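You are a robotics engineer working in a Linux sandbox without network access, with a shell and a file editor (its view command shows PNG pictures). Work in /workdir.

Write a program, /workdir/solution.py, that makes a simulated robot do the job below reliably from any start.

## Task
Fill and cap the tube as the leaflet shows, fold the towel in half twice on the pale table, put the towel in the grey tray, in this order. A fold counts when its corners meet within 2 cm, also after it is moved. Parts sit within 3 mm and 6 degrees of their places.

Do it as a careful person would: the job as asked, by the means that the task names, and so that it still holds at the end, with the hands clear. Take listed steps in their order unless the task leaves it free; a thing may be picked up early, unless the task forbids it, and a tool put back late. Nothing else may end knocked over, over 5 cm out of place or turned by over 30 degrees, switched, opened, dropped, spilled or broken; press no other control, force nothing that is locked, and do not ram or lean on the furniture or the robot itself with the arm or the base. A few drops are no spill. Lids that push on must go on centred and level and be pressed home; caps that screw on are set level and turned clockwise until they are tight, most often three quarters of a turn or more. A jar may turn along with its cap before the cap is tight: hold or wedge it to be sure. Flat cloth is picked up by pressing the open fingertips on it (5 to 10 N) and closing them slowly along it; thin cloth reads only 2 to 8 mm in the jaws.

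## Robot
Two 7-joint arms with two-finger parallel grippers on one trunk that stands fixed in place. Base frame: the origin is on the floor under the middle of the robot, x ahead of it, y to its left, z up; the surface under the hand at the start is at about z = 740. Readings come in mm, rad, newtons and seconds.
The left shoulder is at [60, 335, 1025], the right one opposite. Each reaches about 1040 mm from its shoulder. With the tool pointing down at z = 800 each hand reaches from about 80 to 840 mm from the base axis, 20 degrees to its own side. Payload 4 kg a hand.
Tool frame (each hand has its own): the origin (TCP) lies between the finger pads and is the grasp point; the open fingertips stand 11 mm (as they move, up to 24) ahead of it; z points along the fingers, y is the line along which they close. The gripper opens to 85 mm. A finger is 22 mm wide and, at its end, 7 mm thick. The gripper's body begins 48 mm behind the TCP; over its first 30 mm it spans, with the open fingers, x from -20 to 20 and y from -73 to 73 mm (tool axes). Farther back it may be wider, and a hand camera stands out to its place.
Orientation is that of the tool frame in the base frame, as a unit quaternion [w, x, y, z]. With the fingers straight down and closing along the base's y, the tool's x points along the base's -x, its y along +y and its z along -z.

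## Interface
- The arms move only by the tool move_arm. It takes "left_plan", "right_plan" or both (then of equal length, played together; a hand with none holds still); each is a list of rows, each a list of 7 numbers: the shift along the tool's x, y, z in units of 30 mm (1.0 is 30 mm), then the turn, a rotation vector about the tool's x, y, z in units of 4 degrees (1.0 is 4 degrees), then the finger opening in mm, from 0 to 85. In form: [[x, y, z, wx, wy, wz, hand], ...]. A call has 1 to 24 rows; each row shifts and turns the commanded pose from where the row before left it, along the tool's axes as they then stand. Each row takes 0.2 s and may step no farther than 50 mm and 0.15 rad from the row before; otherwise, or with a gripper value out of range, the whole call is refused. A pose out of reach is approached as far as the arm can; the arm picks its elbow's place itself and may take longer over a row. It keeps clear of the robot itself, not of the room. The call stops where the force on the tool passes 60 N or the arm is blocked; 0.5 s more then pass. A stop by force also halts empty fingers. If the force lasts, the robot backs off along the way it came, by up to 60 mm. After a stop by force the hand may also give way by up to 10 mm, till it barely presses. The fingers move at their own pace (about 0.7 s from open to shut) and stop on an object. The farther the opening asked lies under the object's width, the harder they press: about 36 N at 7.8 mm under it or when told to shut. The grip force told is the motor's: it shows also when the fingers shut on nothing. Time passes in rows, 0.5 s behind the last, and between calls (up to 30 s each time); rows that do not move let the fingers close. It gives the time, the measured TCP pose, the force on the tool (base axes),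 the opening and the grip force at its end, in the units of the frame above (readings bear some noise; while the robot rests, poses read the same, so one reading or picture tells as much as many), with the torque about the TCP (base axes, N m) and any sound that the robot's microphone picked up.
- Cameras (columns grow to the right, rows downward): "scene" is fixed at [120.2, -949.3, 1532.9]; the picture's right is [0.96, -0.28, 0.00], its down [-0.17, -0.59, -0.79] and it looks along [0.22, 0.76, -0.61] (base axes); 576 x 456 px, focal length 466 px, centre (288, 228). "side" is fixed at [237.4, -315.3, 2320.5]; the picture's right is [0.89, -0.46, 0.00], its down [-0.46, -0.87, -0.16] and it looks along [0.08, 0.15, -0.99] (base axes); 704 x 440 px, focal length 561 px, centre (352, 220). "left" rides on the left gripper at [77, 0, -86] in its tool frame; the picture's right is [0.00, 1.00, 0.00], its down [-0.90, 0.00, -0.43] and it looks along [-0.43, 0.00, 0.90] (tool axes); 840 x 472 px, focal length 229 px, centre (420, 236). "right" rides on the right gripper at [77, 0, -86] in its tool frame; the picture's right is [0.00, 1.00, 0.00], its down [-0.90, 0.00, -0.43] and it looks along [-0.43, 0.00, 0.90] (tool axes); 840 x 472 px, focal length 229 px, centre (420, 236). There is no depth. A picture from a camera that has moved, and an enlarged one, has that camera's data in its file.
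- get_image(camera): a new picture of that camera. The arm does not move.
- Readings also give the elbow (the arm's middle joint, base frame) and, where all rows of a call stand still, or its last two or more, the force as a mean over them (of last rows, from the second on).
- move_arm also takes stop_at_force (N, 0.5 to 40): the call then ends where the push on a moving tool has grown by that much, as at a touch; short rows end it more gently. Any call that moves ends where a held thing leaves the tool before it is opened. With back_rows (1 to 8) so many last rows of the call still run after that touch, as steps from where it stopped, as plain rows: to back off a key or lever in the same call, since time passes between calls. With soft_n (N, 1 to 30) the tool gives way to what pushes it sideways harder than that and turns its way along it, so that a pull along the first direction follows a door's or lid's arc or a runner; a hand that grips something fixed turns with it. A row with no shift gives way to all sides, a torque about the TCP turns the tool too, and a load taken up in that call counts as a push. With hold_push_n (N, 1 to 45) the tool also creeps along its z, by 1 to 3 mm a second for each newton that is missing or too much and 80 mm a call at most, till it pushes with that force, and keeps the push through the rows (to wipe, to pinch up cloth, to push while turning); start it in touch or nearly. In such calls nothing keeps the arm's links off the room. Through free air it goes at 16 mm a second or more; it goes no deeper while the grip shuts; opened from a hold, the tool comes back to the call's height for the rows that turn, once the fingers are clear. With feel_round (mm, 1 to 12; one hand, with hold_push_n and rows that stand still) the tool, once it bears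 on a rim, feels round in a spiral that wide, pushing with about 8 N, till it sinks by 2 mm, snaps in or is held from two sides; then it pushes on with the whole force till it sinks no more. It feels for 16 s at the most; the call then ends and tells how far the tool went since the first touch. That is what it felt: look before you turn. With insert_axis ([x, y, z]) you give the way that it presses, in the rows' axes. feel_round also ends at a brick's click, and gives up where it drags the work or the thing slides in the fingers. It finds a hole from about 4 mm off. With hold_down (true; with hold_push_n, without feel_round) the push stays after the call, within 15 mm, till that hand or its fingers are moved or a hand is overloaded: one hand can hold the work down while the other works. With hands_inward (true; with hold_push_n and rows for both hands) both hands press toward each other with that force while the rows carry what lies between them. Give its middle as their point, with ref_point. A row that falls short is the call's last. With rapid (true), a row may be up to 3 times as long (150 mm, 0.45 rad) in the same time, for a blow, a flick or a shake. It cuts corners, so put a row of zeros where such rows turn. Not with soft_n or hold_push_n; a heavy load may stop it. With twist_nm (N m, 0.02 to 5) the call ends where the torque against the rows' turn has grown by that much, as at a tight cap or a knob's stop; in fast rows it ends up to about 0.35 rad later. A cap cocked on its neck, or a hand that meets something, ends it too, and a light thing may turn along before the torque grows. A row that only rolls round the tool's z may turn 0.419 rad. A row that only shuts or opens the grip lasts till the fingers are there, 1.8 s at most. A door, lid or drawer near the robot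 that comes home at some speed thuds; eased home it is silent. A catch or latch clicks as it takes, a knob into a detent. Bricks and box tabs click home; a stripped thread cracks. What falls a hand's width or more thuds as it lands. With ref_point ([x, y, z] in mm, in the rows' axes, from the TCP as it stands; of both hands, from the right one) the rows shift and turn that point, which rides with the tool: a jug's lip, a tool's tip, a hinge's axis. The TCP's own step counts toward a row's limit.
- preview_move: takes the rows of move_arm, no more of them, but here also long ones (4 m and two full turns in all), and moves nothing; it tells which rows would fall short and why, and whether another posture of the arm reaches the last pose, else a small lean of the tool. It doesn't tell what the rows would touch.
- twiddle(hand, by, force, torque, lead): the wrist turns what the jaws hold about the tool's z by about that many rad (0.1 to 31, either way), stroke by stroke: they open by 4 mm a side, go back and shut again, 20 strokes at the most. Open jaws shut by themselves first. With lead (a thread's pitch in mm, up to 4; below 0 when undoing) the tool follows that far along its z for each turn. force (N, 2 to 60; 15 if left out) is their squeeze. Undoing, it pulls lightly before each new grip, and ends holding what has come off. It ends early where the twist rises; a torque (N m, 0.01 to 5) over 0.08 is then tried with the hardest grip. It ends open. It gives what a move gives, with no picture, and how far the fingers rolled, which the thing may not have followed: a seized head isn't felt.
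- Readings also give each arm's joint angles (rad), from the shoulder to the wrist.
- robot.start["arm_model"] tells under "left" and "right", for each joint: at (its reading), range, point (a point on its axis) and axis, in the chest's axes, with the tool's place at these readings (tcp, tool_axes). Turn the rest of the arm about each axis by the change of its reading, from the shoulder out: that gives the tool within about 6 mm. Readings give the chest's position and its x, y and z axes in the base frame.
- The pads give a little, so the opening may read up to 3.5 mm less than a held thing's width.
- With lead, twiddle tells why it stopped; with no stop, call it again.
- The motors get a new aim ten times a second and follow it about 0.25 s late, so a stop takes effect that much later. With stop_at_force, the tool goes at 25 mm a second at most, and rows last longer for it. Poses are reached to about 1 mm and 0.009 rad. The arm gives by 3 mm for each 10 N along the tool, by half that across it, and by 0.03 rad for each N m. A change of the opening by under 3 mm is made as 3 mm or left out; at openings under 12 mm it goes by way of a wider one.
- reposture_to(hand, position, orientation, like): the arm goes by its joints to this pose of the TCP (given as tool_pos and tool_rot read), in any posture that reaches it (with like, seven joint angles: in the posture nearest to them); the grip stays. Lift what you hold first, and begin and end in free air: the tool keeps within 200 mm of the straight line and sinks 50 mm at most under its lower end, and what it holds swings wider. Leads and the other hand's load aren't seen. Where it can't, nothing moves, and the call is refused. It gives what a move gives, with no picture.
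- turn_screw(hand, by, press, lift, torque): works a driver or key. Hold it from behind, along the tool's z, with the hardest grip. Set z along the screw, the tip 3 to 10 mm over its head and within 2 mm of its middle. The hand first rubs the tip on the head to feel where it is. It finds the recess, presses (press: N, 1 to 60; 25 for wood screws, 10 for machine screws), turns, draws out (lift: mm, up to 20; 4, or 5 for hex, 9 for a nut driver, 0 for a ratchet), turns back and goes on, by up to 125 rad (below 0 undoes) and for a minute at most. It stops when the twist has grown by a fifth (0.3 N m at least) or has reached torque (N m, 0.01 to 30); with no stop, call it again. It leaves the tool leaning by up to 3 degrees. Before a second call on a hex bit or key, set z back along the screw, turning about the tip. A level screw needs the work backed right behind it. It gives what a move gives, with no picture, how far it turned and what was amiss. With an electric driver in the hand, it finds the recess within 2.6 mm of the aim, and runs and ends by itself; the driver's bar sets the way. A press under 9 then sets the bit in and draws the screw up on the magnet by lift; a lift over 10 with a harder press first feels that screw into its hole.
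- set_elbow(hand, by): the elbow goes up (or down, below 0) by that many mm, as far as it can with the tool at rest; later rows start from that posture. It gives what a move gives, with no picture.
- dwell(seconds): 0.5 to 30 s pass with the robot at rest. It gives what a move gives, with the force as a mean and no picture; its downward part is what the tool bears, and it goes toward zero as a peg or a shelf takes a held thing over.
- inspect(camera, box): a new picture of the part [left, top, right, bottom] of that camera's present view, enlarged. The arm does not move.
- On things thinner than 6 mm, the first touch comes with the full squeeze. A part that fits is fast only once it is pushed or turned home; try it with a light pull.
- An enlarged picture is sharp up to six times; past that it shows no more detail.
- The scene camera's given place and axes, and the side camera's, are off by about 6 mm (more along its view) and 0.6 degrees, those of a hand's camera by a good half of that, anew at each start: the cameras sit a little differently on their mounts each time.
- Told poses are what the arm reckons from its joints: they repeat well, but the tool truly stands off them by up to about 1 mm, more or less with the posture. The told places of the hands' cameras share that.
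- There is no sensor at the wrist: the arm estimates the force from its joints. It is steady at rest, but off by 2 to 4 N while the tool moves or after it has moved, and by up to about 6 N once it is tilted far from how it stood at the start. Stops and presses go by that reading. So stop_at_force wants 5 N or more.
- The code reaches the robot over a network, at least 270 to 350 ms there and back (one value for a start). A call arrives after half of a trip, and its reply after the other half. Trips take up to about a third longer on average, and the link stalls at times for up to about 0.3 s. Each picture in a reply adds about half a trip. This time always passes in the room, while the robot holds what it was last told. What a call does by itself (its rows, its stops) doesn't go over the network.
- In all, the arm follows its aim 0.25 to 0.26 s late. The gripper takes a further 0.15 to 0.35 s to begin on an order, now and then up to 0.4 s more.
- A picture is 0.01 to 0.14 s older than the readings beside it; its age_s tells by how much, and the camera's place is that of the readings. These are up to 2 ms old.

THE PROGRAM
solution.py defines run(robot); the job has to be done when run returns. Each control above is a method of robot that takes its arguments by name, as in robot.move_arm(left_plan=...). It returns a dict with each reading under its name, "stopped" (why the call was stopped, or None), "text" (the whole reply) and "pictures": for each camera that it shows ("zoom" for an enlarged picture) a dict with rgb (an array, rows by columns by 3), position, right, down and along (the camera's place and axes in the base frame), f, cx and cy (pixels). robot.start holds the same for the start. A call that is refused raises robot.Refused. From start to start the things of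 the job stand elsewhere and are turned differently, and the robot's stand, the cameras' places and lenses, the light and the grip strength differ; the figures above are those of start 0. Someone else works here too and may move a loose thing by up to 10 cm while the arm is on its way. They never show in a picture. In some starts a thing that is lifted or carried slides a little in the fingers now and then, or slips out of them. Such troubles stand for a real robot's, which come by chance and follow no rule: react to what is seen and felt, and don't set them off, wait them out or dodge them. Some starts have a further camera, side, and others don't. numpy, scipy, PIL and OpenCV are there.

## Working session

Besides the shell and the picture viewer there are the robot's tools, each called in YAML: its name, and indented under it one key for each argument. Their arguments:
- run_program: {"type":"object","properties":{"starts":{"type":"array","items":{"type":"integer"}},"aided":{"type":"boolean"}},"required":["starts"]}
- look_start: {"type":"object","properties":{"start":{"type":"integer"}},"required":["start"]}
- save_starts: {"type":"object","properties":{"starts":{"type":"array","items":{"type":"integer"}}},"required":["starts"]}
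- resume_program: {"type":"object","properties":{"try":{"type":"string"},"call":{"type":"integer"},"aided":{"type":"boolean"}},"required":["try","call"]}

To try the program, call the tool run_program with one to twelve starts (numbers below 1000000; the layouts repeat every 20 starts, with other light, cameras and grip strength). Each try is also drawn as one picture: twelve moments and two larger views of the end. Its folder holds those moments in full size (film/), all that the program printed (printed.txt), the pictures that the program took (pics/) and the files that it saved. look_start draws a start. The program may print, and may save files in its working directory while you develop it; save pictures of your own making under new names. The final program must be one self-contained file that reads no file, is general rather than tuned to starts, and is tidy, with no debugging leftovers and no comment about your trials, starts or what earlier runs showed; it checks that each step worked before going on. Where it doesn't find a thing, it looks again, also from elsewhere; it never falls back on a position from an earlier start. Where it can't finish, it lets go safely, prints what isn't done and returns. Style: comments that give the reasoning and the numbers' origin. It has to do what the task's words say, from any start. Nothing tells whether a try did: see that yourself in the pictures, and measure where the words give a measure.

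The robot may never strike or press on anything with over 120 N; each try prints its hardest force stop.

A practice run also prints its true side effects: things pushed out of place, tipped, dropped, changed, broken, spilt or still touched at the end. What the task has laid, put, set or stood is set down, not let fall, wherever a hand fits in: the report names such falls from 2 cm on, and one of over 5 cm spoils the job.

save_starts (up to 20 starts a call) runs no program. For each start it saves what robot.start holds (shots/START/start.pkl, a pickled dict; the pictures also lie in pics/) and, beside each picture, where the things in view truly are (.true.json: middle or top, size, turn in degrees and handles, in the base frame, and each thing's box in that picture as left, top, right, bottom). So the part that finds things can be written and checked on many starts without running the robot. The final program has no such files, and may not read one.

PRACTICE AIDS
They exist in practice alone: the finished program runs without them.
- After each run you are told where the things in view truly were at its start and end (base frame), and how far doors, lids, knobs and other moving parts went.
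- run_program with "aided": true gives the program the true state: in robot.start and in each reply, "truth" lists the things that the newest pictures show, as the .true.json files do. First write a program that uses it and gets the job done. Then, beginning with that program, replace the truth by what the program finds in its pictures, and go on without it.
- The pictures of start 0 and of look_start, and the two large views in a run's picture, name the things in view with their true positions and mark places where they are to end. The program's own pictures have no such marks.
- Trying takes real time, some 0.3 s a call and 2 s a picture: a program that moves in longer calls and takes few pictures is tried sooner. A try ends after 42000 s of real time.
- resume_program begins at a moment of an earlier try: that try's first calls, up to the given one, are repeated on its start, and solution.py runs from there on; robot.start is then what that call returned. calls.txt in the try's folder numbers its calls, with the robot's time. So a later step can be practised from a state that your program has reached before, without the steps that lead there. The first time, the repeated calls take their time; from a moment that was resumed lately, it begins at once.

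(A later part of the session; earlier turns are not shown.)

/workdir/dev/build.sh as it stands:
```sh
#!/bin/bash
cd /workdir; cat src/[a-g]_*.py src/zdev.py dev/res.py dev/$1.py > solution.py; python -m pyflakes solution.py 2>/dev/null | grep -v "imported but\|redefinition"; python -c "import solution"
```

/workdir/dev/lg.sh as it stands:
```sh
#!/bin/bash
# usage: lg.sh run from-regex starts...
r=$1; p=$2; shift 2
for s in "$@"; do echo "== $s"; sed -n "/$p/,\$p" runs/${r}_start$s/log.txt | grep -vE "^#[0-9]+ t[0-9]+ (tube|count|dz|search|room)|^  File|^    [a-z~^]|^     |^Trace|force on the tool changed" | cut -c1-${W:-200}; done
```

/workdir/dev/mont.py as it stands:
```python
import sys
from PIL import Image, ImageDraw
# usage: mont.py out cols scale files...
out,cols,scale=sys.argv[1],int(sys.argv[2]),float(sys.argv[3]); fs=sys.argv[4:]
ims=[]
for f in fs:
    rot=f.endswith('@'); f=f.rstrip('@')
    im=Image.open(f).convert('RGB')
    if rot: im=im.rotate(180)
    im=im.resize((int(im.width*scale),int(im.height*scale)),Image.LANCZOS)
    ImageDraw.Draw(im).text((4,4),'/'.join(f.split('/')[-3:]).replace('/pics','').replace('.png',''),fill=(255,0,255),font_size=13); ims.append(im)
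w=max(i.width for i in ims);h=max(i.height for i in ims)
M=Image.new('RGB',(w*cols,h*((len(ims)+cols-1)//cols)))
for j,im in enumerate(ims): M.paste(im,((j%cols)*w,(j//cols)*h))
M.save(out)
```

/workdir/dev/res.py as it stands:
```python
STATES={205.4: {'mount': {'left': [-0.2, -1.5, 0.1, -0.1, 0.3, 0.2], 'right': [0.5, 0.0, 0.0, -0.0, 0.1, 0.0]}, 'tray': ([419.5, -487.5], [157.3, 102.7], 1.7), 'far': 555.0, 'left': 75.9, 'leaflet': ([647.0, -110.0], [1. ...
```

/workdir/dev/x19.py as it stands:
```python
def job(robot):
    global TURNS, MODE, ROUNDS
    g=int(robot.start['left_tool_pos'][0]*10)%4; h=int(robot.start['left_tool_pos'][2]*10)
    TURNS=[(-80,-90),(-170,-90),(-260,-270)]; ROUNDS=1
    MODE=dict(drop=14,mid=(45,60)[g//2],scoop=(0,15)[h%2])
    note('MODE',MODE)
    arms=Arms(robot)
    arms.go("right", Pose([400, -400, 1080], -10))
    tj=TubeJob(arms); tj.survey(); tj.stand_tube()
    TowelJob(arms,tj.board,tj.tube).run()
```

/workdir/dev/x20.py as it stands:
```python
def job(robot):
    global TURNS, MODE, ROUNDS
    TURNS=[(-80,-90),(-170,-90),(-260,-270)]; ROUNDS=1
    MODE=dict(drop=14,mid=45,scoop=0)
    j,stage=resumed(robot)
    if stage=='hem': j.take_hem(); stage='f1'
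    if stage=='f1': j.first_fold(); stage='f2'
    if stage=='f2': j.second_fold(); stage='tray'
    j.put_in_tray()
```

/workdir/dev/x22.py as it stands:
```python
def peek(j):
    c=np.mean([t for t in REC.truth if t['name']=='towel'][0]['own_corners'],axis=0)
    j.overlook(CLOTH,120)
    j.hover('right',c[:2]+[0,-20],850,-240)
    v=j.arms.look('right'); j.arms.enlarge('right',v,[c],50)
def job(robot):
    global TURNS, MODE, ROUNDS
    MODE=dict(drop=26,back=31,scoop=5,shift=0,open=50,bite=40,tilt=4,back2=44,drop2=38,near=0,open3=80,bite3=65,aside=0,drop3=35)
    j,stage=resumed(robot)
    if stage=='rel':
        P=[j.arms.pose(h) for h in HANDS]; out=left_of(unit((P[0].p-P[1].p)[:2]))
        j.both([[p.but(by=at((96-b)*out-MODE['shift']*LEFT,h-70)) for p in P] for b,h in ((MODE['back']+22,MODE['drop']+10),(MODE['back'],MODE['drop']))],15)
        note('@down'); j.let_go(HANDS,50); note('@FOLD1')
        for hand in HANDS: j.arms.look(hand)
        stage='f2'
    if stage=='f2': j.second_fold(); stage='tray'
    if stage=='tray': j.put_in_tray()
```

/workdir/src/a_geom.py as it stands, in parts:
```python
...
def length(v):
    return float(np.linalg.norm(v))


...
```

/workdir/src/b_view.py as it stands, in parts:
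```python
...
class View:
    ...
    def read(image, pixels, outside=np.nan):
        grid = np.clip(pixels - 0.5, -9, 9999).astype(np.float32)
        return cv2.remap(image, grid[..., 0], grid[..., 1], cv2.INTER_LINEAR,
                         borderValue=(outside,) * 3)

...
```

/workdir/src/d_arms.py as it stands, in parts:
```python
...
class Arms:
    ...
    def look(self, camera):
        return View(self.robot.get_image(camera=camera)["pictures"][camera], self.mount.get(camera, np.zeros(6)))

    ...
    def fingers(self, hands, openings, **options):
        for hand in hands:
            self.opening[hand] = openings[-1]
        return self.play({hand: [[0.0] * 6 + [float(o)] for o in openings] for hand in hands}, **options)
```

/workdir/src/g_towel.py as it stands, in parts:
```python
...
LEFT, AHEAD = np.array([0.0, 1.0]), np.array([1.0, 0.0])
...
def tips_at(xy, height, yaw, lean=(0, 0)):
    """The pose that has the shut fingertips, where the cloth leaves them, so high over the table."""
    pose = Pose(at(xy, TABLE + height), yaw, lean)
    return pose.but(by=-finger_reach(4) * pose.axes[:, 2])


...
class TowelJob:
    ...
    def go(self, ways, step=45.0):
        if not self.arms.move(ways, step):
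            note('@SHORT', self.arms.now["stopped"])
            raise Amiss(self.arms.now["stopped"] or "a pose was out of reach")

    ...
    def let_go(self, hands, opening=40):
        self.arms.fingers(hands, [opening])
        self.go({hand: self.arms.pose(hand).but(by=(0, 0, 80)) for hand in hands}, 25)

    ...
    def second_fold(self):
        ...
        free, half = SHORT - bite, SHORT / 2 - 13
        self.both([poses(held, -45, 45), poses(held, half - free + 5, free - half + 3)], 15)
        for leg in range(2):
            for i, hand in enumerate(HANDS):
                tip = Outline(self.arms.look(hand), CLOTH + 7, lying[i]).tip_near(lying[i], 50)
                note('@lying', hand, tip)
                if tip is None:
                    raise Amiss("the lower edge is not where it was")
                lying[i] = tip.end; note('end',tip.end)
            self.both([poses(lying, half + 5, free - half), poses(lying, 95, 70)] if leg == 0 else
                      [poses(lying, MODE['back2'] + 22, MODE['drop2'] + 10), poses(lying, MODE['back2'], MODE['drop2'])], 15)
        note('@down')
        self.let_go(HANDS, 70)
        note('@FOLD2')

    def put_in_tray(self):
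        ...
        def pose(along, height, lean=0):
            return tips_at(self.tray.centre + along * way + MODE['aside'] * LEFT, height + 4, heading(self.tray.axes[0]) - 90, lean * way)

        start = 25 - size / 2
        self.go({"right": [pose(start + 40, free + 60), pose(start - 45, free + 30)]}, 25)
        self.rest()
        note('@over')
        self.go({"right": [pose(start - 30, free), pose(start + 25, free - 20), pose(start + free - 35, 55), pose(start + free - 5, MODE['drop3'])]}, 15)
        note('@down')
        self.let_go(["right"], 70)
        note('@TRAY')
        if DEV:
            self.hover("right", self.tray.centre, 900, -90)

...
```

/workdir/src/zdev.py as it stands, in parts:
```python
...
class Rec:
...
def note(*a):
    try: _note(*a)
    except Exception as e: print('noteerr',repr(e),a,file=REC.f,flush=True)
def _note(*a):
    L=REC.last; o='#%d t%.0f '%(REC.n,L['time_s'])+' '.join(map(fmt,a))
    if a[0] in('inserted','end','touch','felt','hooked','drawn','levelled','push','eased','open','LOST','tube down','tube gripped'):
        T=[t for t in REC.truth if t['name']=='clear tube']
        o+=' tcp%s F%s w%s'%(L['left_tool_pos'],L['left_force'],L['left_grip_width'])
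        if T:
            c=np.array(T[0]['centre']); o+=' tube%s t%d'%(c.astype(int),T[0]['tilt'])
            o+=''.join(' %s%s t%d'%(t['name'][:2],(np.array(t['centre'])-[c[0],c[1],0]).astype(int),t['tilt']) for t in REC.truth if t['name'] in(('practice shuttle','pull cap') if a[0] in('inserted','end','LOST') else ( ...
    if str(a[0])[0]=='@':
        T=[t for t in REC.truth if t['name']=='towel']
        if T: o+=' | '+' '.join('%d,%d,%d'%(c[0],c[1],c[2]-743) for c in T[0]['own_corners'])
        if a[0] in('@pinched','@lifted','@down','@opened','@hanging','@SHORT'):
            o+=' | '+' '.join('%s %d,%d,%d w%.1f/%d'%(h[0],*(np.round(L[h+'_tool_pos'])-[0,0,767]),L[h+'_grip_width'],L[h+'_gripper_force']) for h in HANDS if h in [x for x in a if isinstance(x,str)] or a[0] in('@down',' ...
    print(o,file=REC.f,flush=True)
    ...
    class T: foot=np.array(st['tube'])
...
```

resume_program:
  try: "025_start0"
  call: 82
  aided: true

```text
start 0: the program ran to its end; ended at 307 s after 45 calls; force stops 0; side effects: none; picture: runs/029_start0/film.png
truly, at the start (base frame, mm): clear tube middle [503.0, 201.0, 837.0], turned -99.0 degrees; practice shuttle middle [294.0, 255.0, 790.0], turned 95.0 degrees; practice shuttle middle [372.0, 285.0, 790.0], turned -165.0 degrees; practice shuttle middle [462.0, 306.0, 790.0], turned -138.0 degrees; practice shuttle middle [403.0, 163.0, 790.0], turned 95.0 degrees; pull cap middle [299.0, 153.0, 761.0], turned 95.0 degrees; towel middle [338.0, -124.0, 761.0], its own corners [[247.0, -118.0, 743.0], [323.0, -68.0, 743.0], [306.0, -39.0, 774.0], [440.0, -260.0, 754.0]], 25% lying open; pale table top [615.0, -125.0, 740.0], turned -90.0 degrees; grey tray top [419.0, -487.0, 744.0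], turned 91.0 degrees; shuttle board middle [398.0, 213.0, 746.0], turned -85.0 degrees; tube leaflet middle [743.0, -179.0, 873.0], turned -89.0 degrees
truly, at the end (base frame, mm): clear tube middle [503.0, 201.0, 837.0], turned -99.0 degrees; practice shuttle middle [294.0, 255.0, 790.0], turned 95.0 degrees; practice shuttle middle [372.0, 285.0, 790.0], turned -165.0 degrees; practice shuttle middle [462.0, 306.0, 790.0], turned -138.0 degrees; practice shuttle middle [403.0, 163.0, 790.0], turned 95.0 degrees; pull cap middle [299.0, 153.0, 761.0], turned 95.0 degrees; towel middle [442.0, -491.0, 756.0], its own corners [[341.0, -560.0, 764.0], [348.0, -556.0, 747.0], [343.0, -567.0, 752.0], [339.0, -578.0, 760.0]], 28% lying open; grey tray top [419.0, -487.0, 744.0], turned 91.0 degrees; grey tray middle [419.0, -487.0, 755.0], turned -89.0 degrees; shuttle board middle [398.0, 213.0, 746.0], turned -85.0 degrees; red t-shirt middle [667.0, -694.0, 772.0], its own corners (two of the hem, then the upper outer ends) [[746.0, -689.0, 741.0], [674.0, -698.0, 741.0], [618.0, -596.0, 741.0], [722.0, -771.0, 741.0]], the middle of its top edge [584.0, -672.0, 745.0], 21% lying open; tube leaflet middle [743.0, -179.0, 873.0], turned -89.0 degrees
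```

```bash
cd /workdir; W=260 dev/lg.sh 029 'FOLD1' 0; ls runs/029_start0/*.png | xargs -n1 basename | tr '\n' ' '
```

```text
== 0
#85 t211 @FOLD1 | 336,53,2 329,-223,0 329,-223,6 336,49,8
   #89 left hand out of reach, approached as far as the arm can: row 1
#92 t225 corners [556.1  40.9] [337.4  46. ] [ 334.8 -225. ] [ 549.2 -237. ]
#98 t240 @pinched left right | 337,33,5 334,-211,0 334,-211,6 335,37,22 | l 356,30,2 w12.8/32 r 539,27,2 w9.2/36
#99 t242 @lifted left right | 336,35,35 334,-206,0 334,-206,6 333,40,51 | l 355,32,31 w12.8/31 r 538,28,31 w8.4/34
#101 t245 @lying left <332,-216 a88 r207/144 C> | 333,-57,115 334,-206,0 334,-206,6 330,-53,131
#101 t245 end [ 334.8 -208.4] tcp[351.9, -60.4, 878.3] F[1.2, 0.8, -1.0] w12.8 tube[503 201 837] t0
#102 t245 @lying right <553,-214 a87 r143/176 C> | 333,-57,115 334,-206,0 334,-206,6 331,-53,131
#102 t245 end [ 551.6 -212.9] tcp[351.9, -60.4, 878.3] F[1.2, 0.8, -1.0] w12.8 tube[503 201 837] t0
#104 t248 @lying left <333,-214 a89 r130/144 C> | 336,-110,71 334,-206,0 334,-206,6 333,-106,88
#104 t248 end [ 334.2 -207.5] tcp[354.5, -113.8, 834.2] F[1.3, 0.6, 1.0] w12.8 tube[503 201 837] t0
#105 t248 @lying right <553,-213 a88 r147/127 C> | 336,-110,71 334,-206,0 334,-206,6 333,-106,88
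#105 t248 end [ 550.8 -212.5] tcp[354.5, -113.8, 834.2] F[1.3, 0.6, 1.0] w12.8 tube[503 201 837] t0
#106 t252 @down | 335,-161,39 334,-206,0 333,-206,6 332,-157,55 | l 354,-164,35 w12.8/31 r 533,-168,34 w8.4/34
#108 t255 @FOLD2 | 331,-200,23 334,-206,0 330,-207,5 327,-217,15
#112 t268 corners [552.2 -85.7] [335.5 -81.1] [ 332.4 -214.7] [ 552.8 -214.6]
#117 t284 @pinched right | 364,-203,22 361,-208,0 358,-208,5 356,-219,15 | r 528,-147,7 w14.4/32
#118 t285 @lifted right | 373,-208,18 371,-213,0 368,-213,5 366,-224,15 | r 529,-149,36 w13.2/29
#119 t289 @hanging | 381,-210,66 408,-204,43 402,-211,48 382,-219,48 | l 402,260,300 w70.0/0 r 402,-148,221 w13.2/28
#122 t296 @over | 271,-554,37 301,-543,13 295,-553,18 272,-562,19
#123 t301 @down | 342,-560,22 348,-556,4 343,-567,9 339,-578,18 | l 402,260,300 w70.0/0 r 495,-485,36 w13.2/28
#125 t304 @TRAY | 341,-560,21 348,-556,4 343,-567,9 339,-578,17
086_left.png 087_right.png 092_right.png 095_left.png 096_right.png 101_left.png 102_right.png 104_left.png 105_right.png 112_right.png 114_right.png 120_scene.png 127_right.png film.png 
```

```bash
cd /workdir && sed -i 's/shift=0/shift=7/; s/back2=44/back2=46/; s/near=0/near=1/; s/aside=0/aside=-15/' dev/x22.py && sed -i "s/; note('end',tip.end)//" src/g_towel.py && python - <<'E'
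p='/workdir/src/zdev.py'; s=open(p).read()
s=s.replace("""        if a[0] in('@pinched'""","""        if T and a[0] in('@FOLD2','@TRAY'):
            c=np.array(T[0]['own_corners']); o+=' MAX %.0f'%max(length((p-q)[:2]) for p in c for q in c)
        if a[0] in('@pinched'""")
open(p,'w').write(s)
E
dev/build.sh x22
```

```text
(no output)
```

resume_program:
  try: "025_start0"
  call: 82
  aided: true

```text
start 0: the program ran to its end; ended at 309 s after 45 calls; force stops 0; side effects: none; picture: runs/030_start0/film.png
truly, at the start (base frame, mm): clear tube middle [503.0, 201.0, 837.0], turned -99.0 degrees; practice shuttle middle [294.0, 255.0, 790.0], turned 95.0 degrees; practice shuttle middle [372.0, 285.0, 790.0], turned -165.0 degrees; practice shuttle middle [462.0, 306.0, 790.0], turned -138.0 degrees; practice shuttle middle [403.0, 163.0, 790.0], turned 95.0 degrees; pull cap middle [299.0, 153.0, 761.0], turned 95.0 degrees; towel middle [338.0, -124.0, 761.0], its own corners [[247.0, -118.0, 743.0], [323.0, -68.0, 743.0], [306.0, -39.0, 774.0], [440.0, -260.0, 754.0]], 25% lying open; pale table top [615.0, -125.0, 740.0], turned -90.0 degrees; grey tray top [419.0, -487.0, 744.0], turned 91.0 degrees; shuttle board middle [398.0, 213.0, 746.0], turned -85.0 degrees; tube leaflet middle [743.0, -179.0, 873.0], turned -89.0 degrees
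truly, at the end (base frame, mm): clear tube middle [503.0, 201.0, 837.0], turned -99.0 degrees; practice shuttle middle [294.0, 255.0, 790.0], turned 95.0 degrees; practice shuttle middle [372.0, 285.0, 790.0], turned -165.0 degrees; practice shuttle middle [462.0, 306.0, 790.0], turned -138.0 degrees; practice shuttle middle [403.0, 163.0, 790.0], turned 95.0 degrees; pull cap middle [299.0, 153.0, 761.0], turned 95.0 degrees; towel middle [393.0, -492.0, 756.0], its own corners [[283.0, -541.0, 766.0], [282.0, -549.0, 747.0], [288.0, -560.0, 751.0], [278.0, -558.0, 757.0]], 28% lying open; grey tray top [419.0, -487.0, 744.0], turned 91.0 degrees; grey tray middle [419.0, -487.0, 755.0], turned -89.0 degrees; shuttle board middle [398.0, 213.0, 746.0], turned -85.0 degrees; red t-shirt middle [667.0, -694.0, 772.0], its own corners (two of the hem, then the upper outer ends) [[746.0, -689.0, 741.0], [674.0, -698.0, 741.0], [618.0, -596.0, 741.0], [722.0, -771.0, 741.0]], the middle of its top edge [584.0, -672.0, 745.0], 21% lying open; tube leaflet middle [743.0, -179.0, 873.0], turned -89.0 degrees
```

```bash
cd /workdir; W=260 dev/lg.sh 030 'FOLD1' 0 | grep -v lying; ls runs/030_start0/*.png | xargs -n1 basename | tr '\n' ' '
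```

```text
== 0
#85 t211 @FOLD1 | 337,53,2 328,-222,0 328,-230,5 332,41,6
   #89 left hand out of reach, approached as far as the arm can: row 1
#92 t224 corners [556.5  38. ] [339.8  47.7] [ 332.8 -230.4] [ 546.  -235.7]
#98 t240 @pinched left right | 339,33,10 331,-205,0 331,-212,5 336,34,32 | l 359,31,3 w6.8/26 r 540,25,2 w11.2/34
#99 t242 @lifted left right | 337,35,40 329,-201,0 328,-206,5 334,35,62 | l 357,33,33 w6.4/26 r 538,25,30 w10.8/32
#106 t252 @down | 329,-159,42 330,-203,0 329,-208,5 326,-160,63 | l 349,-161,35 w6.4/25 r 534,-167,35 w10.8/32
#108 t256 @FOLD2 | 328,-197,18 330,-203,0 329,-208,5 323,-213,12 MAX 17
#112 t269 corners [549.4 -82.8] [336.2 -73.4] [ 327.6 -209.8] [ 549.  -210.3]
#117 t285 @pinched right | 343,-190,39 347,-200,8 344,-203,23 339,-205,29 | r 359,-155,7 w17.2/35
#118 t287 @lifted right | 340,-193,66 346,-203,35 342,-206,50 337,-209,55 | r 355,-158,34 w14.8/35
#119 t291 @hanging | 467,-179,254 471,-189,221 469,-192,236 464,-195,242 | l 400,260,303 w70.4/0 r 482,-144,220 w14.8/35
#122 t298 @over | 535,-534,225 539,-543,192 537,-547,207 533,-550,213
#123 t303 @down | 331,-540,70 336,-549,37 334,-553,52 329,-556,58 | l 400,260,303 w70.4/0 r 344,-505,36 w14.4/35
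#125 t307 @TRAY | 283,-541,23 282,-549,4 288,-560,8 278,-558,14 MAX 20
086_left.png 087_right.png 092_right.png 095_left.png 096_right.png 101_left.png 102_right.png 104_left.png 105_right.png 112_right.png 114_right.png 120_scene.png 127_right.png film.png 
```

```bash
cd /workdir
cat >> dev/x22.py <<'E'
    if MODE.get('nudge'): nudge(j)
def nudge(j):
    C=lambda: np.array([t for t in REC.truth if t['name']=='towel'][0]['own_corners'])
    c=C(); x=c[:,0].max()+14; y=c[:,1].min()
    j.arms.opening['right']=0
    P=lambda d,h: tips_at((x,y-9+d),h,-180)
    j.go({'right':[P(-6,120),P(-6,40),P(-6,7)]},25)
    for d in (8,14,20,26):
        j.go({'right':[P(d,7)]},5); note('@TRAY','in',d)
        j.go({'right':[P(-4,7)]},10); note('@TRAY','out')
    j.go({'right':[P(-4,100)]},25)
    v=j.arms.look('right')
E
sed -i 's/drop3=35/drop3=22,nudge=1/; s/shift=7/shift=11/; s/drop2=38/drop2=32/; s/back2=46/back2=43/; s/bite3=65/bite3=60/' dev/x22.py
python - <<'E'
p='/workdir/src/g_towel.py'; s=open(p).read()
s=s.replace("self.tray.centre + along * way + MODE['aside'] * LEFT,","self.tray.centre + along * way + (MODE['aside'] + 20) * LEFT,")
s=s.replace('''        self.let_go(["right"], 70)
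        note('@TRAY')''','''        self.arms.fingers(["right"], [25, 35, 45, 55])
        self.let_go(["right"], 75)
        note('@TRAY')''')
open(p,'w').write(s)
E
dev/build.sh x22
```

```text
(no output)
```

resume_program:
  try: "025_start0"
  call: 82
  aided: true

```text
start 0: the program ran to its end; ended at 331 s after 57 calls; force stops 0; side effects: none; picture: runs/031_start0/film.png
truly, at the start (base frame, mm): clear tube middle [503.0, 201.0, 837.0], turned -99.0 degrees; practice shuttle middle [294.0, 255.0, 790.0], turned 95.0 degrees; practice shuttle middle [372.0, 285.0, 790.0], turned -165.0 degrees; practice shuttle middle [462.0, 306.0, 790.0], turned -138.0 degrees; practice shuttle middle [403.0, 163.0, 790.0], turned 95.0 degrees; pull cap middle [299.0, 153.0, 761.0], turned 95.0 degrees; towel middle [338.0, -124.0, 761.0], its own corners [[247.0, -118.0, 743.0], [323.0, -68.0, 743.0], [306.0, -39.0, 774.0], [440.0, -260.0, 754.0]], 25% lying open; pale table top [615.0, -125.0, 740.0], turned -90.0 degrees; grey tray top [419.0, -487.0, 744.0], turned 91.0 degrees; shuttle board middle [398.0, 213.0, 746.0], turned -85.0 degrees; tube leaflet middle [743.0, -179.0, 873.0], turned -89.0 degrees
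truly, at the end (base frame, mm): clear tube middle [503.0, 201.0, 837.0], turned -99.0 degrees; practice shuttle middle [294.0, 255.0, 790.0], turned 95.0 degrees; practice shuttle middle [372.0, 285.0, 790.0], turned -165.0 degrees; practice shuttle middle [462.0, 306.0, 790.0], turned -138.0 degrees; practice shuttle middle [403.0, 163.0, 790.0], turned 95.0 degrees; pull cap middle [299.0, 153.0, 761.0], turned 95.0 degrees; towel middle [398.0, -464.0, 756.0], its own corners [[286.0, -514.0, 764.0], [285.0, -515.0, 747.0], [290.0, -525.0, 751.0], [287.0, -519.0, 758.0]], 27% lying open; pale table top [615.0, -125.0, 740.0], turned -90.0 degrees; grey tray top [419.0, -487.0, 744.0], turned 91.0 degrees; grey tray middle [419.0, -487.0, 755.0], turned -89.0 degrees; shuttle board middle [398.0, 213.0, 746.0], turned -85.0 degrees; red t-shirt middle [667.0, -694.0, 772.0], its own corners (two of the hem, then the upper outer ends) [[746.0, -689.0, 741.0], [674.0, -698.0, 741.0], [618.0, -596.0, 741.0], [722.0, -771.0, 741.0]], the middle of its top edge [584.0, -672.0, 745.0], 21% lying open
```

```bash
cd /workdir; W=260 dev/lg.sh 031 'FOLD1' 0 | grep -v lying; ls runs/031_start0/*.png | xargs -n1 basename | tr '\n' ' '
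```

```text
== 0
#85 t211 @FOLD1 | 337,53,2 327,-222,0 329,-234,3 336,37,8
   #89 left hand out of reach, approached as far as the arm can: row 1
#92 t224 corners [557.  36.] [339.7  47.7] [ 334.3 -234.1] [ 544.3 -236.2]
#98 t240 @pinched left right | 338,32,6 333,-212,0 336,-223,3 336,35,21 | l 358,31,3 w6.4/28 r 540,23,2 w13.2/35
#99 t242 @lifted left right | 337,32,36 332,-206,0 334,-218,3 333,34,51 | l 357,32,33 w6.0/25 r 538,24,31 w12.8/35
#106 t252 @down | 332,-175,33 332,-207,0 334,-218,3 328,-175,48 | l 351,-175,30 w5.6/26 r 537,-170,28 w12.8/35
#108 t256 @FOLD2 | 333,-207,18 332,-207,0 333,-219,4 327,-214,12 MAX 12
#112 t268 corners [553.3 -85.9] [336.2 -81.7] [ 331.5 -210.8] [ 553.7 -212.4]
#117 t285 @pinched right | 337,-198,39 338,-202,4 335,-210,27 335,-205,31 | r 355,-159,7 w15.9/32
#118 t286 @lifted right | 333,-199,69 341,-205,31 338,-213,56 332,-208,56 | r 352,-161,36 w14.4/26
#119 t290 @hanging | 466,-186,260 472,-193,222 470,-201,245 462,-194,245 | l 401,260,302 w70.0/0 r 483,-148,227 w14.4/27
#122 t298 @over | 533,-518,235 539,-525,197 538,-533,220 529,-527,220
#123 t302 @down | 323,-523,57 326,-529,18 326,-538,43 320,-532,42 | l 401,260,302 w70.0/0 r 340,-484,23 w14.4/26
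#126 t308 @TRAY | 290,-531,21 290,-532,4 292,-545,7 288,-537,15 MAX 14
#130 t317 @TRAY in 8 | 290,-528,27 289,-530,4 293,-536,7 289,-531,17 MAX 9
#131 t318 @TRAY out | 289,-530,21 289,-531,4 292,-542,8 289,-535,15 MAX 12
#132 t320 @TRAY in 14 | 290,-524,31 290,-525,4 293,-531,7 289,-525,16 MAX 8
#133 t321 @TRAY out | 288,-527,21 288,-528,4 292,-539,7 288,-533,15 MAX 13
#134 t323 @TRAY in 20 | 289,-518,27 289,-519,4 293,-525,8 289,-520,15 MAX 8
#135 t324 @TRAY out | 287,-521,21 287,-521,4 292,-531,8 288,-526,15 MAX 11
#136 t327 @TRAY in 26 | 287,-511,23 286,-512,4 291,-519,8 288,-514,15 MAX 9
#137 t328 @TRAY out | 286,-514,21 285,-515,4 290,-525,8 287,-519,15 MAX 12
086_left.png 087_right.png 092_right.png 095_left.png 096_right.png 101_left.png 102_right.png 104_left.png 105_right.png 112_right.png 114_right.png 120_scene.png 128_right.png 139_right.png film.png 
```

```bash
cd /workdir
ls runs/019_start3/*_left.png | tail -6; python dev/mont.py /tmp/m.png 2 0.9 runs/019_start3/0{34,36,41,48}_left.png
```

```text
runs/019_start3/010_left.png
runs/019_start3/034_left.png
runs/019_start3/036_left.png
runs/019_start3/041_left.png
runs/019_start3/043_left.png
runs/019_start3/048_left.png
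```

View /tmp/m.png

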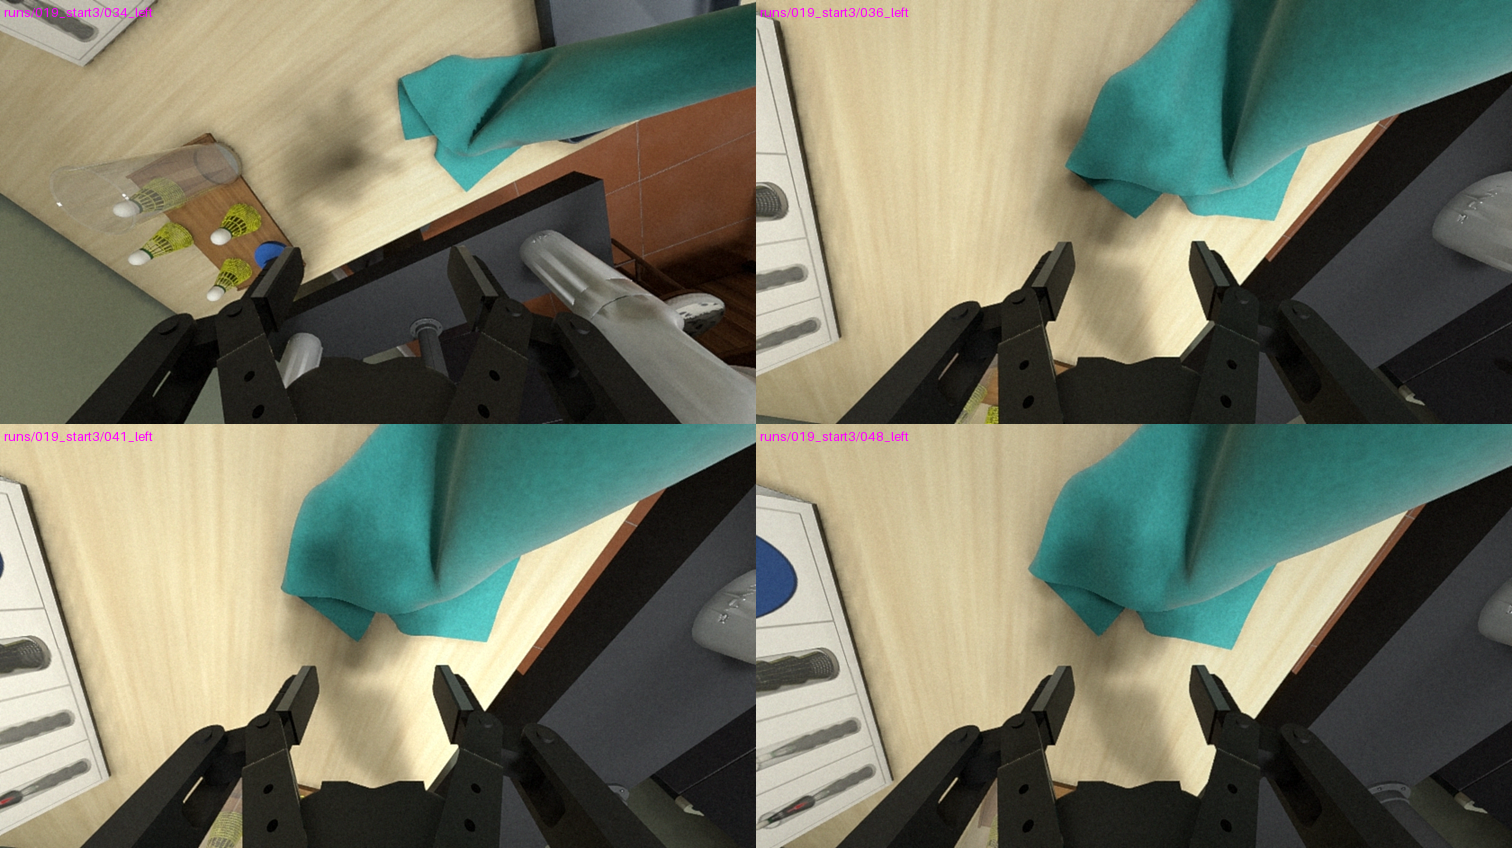

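```bash
cd /workdir && wc -l src/*.py dev/x19.py dev/x20.py dev/x22.py
```

```text
  104 src/a_geom.py
  165 src/b_view.py
  225 src/c_parts.py
  130 src/d_arms.py
  492 src/e_tube.py
  123 src/f_cloth.py
  440 src/g_towel.py
   66 src/zdev.py
   10 dev/x19.py
    9 dev/x20.py
   29 dev/x22.py
 1793 total
```

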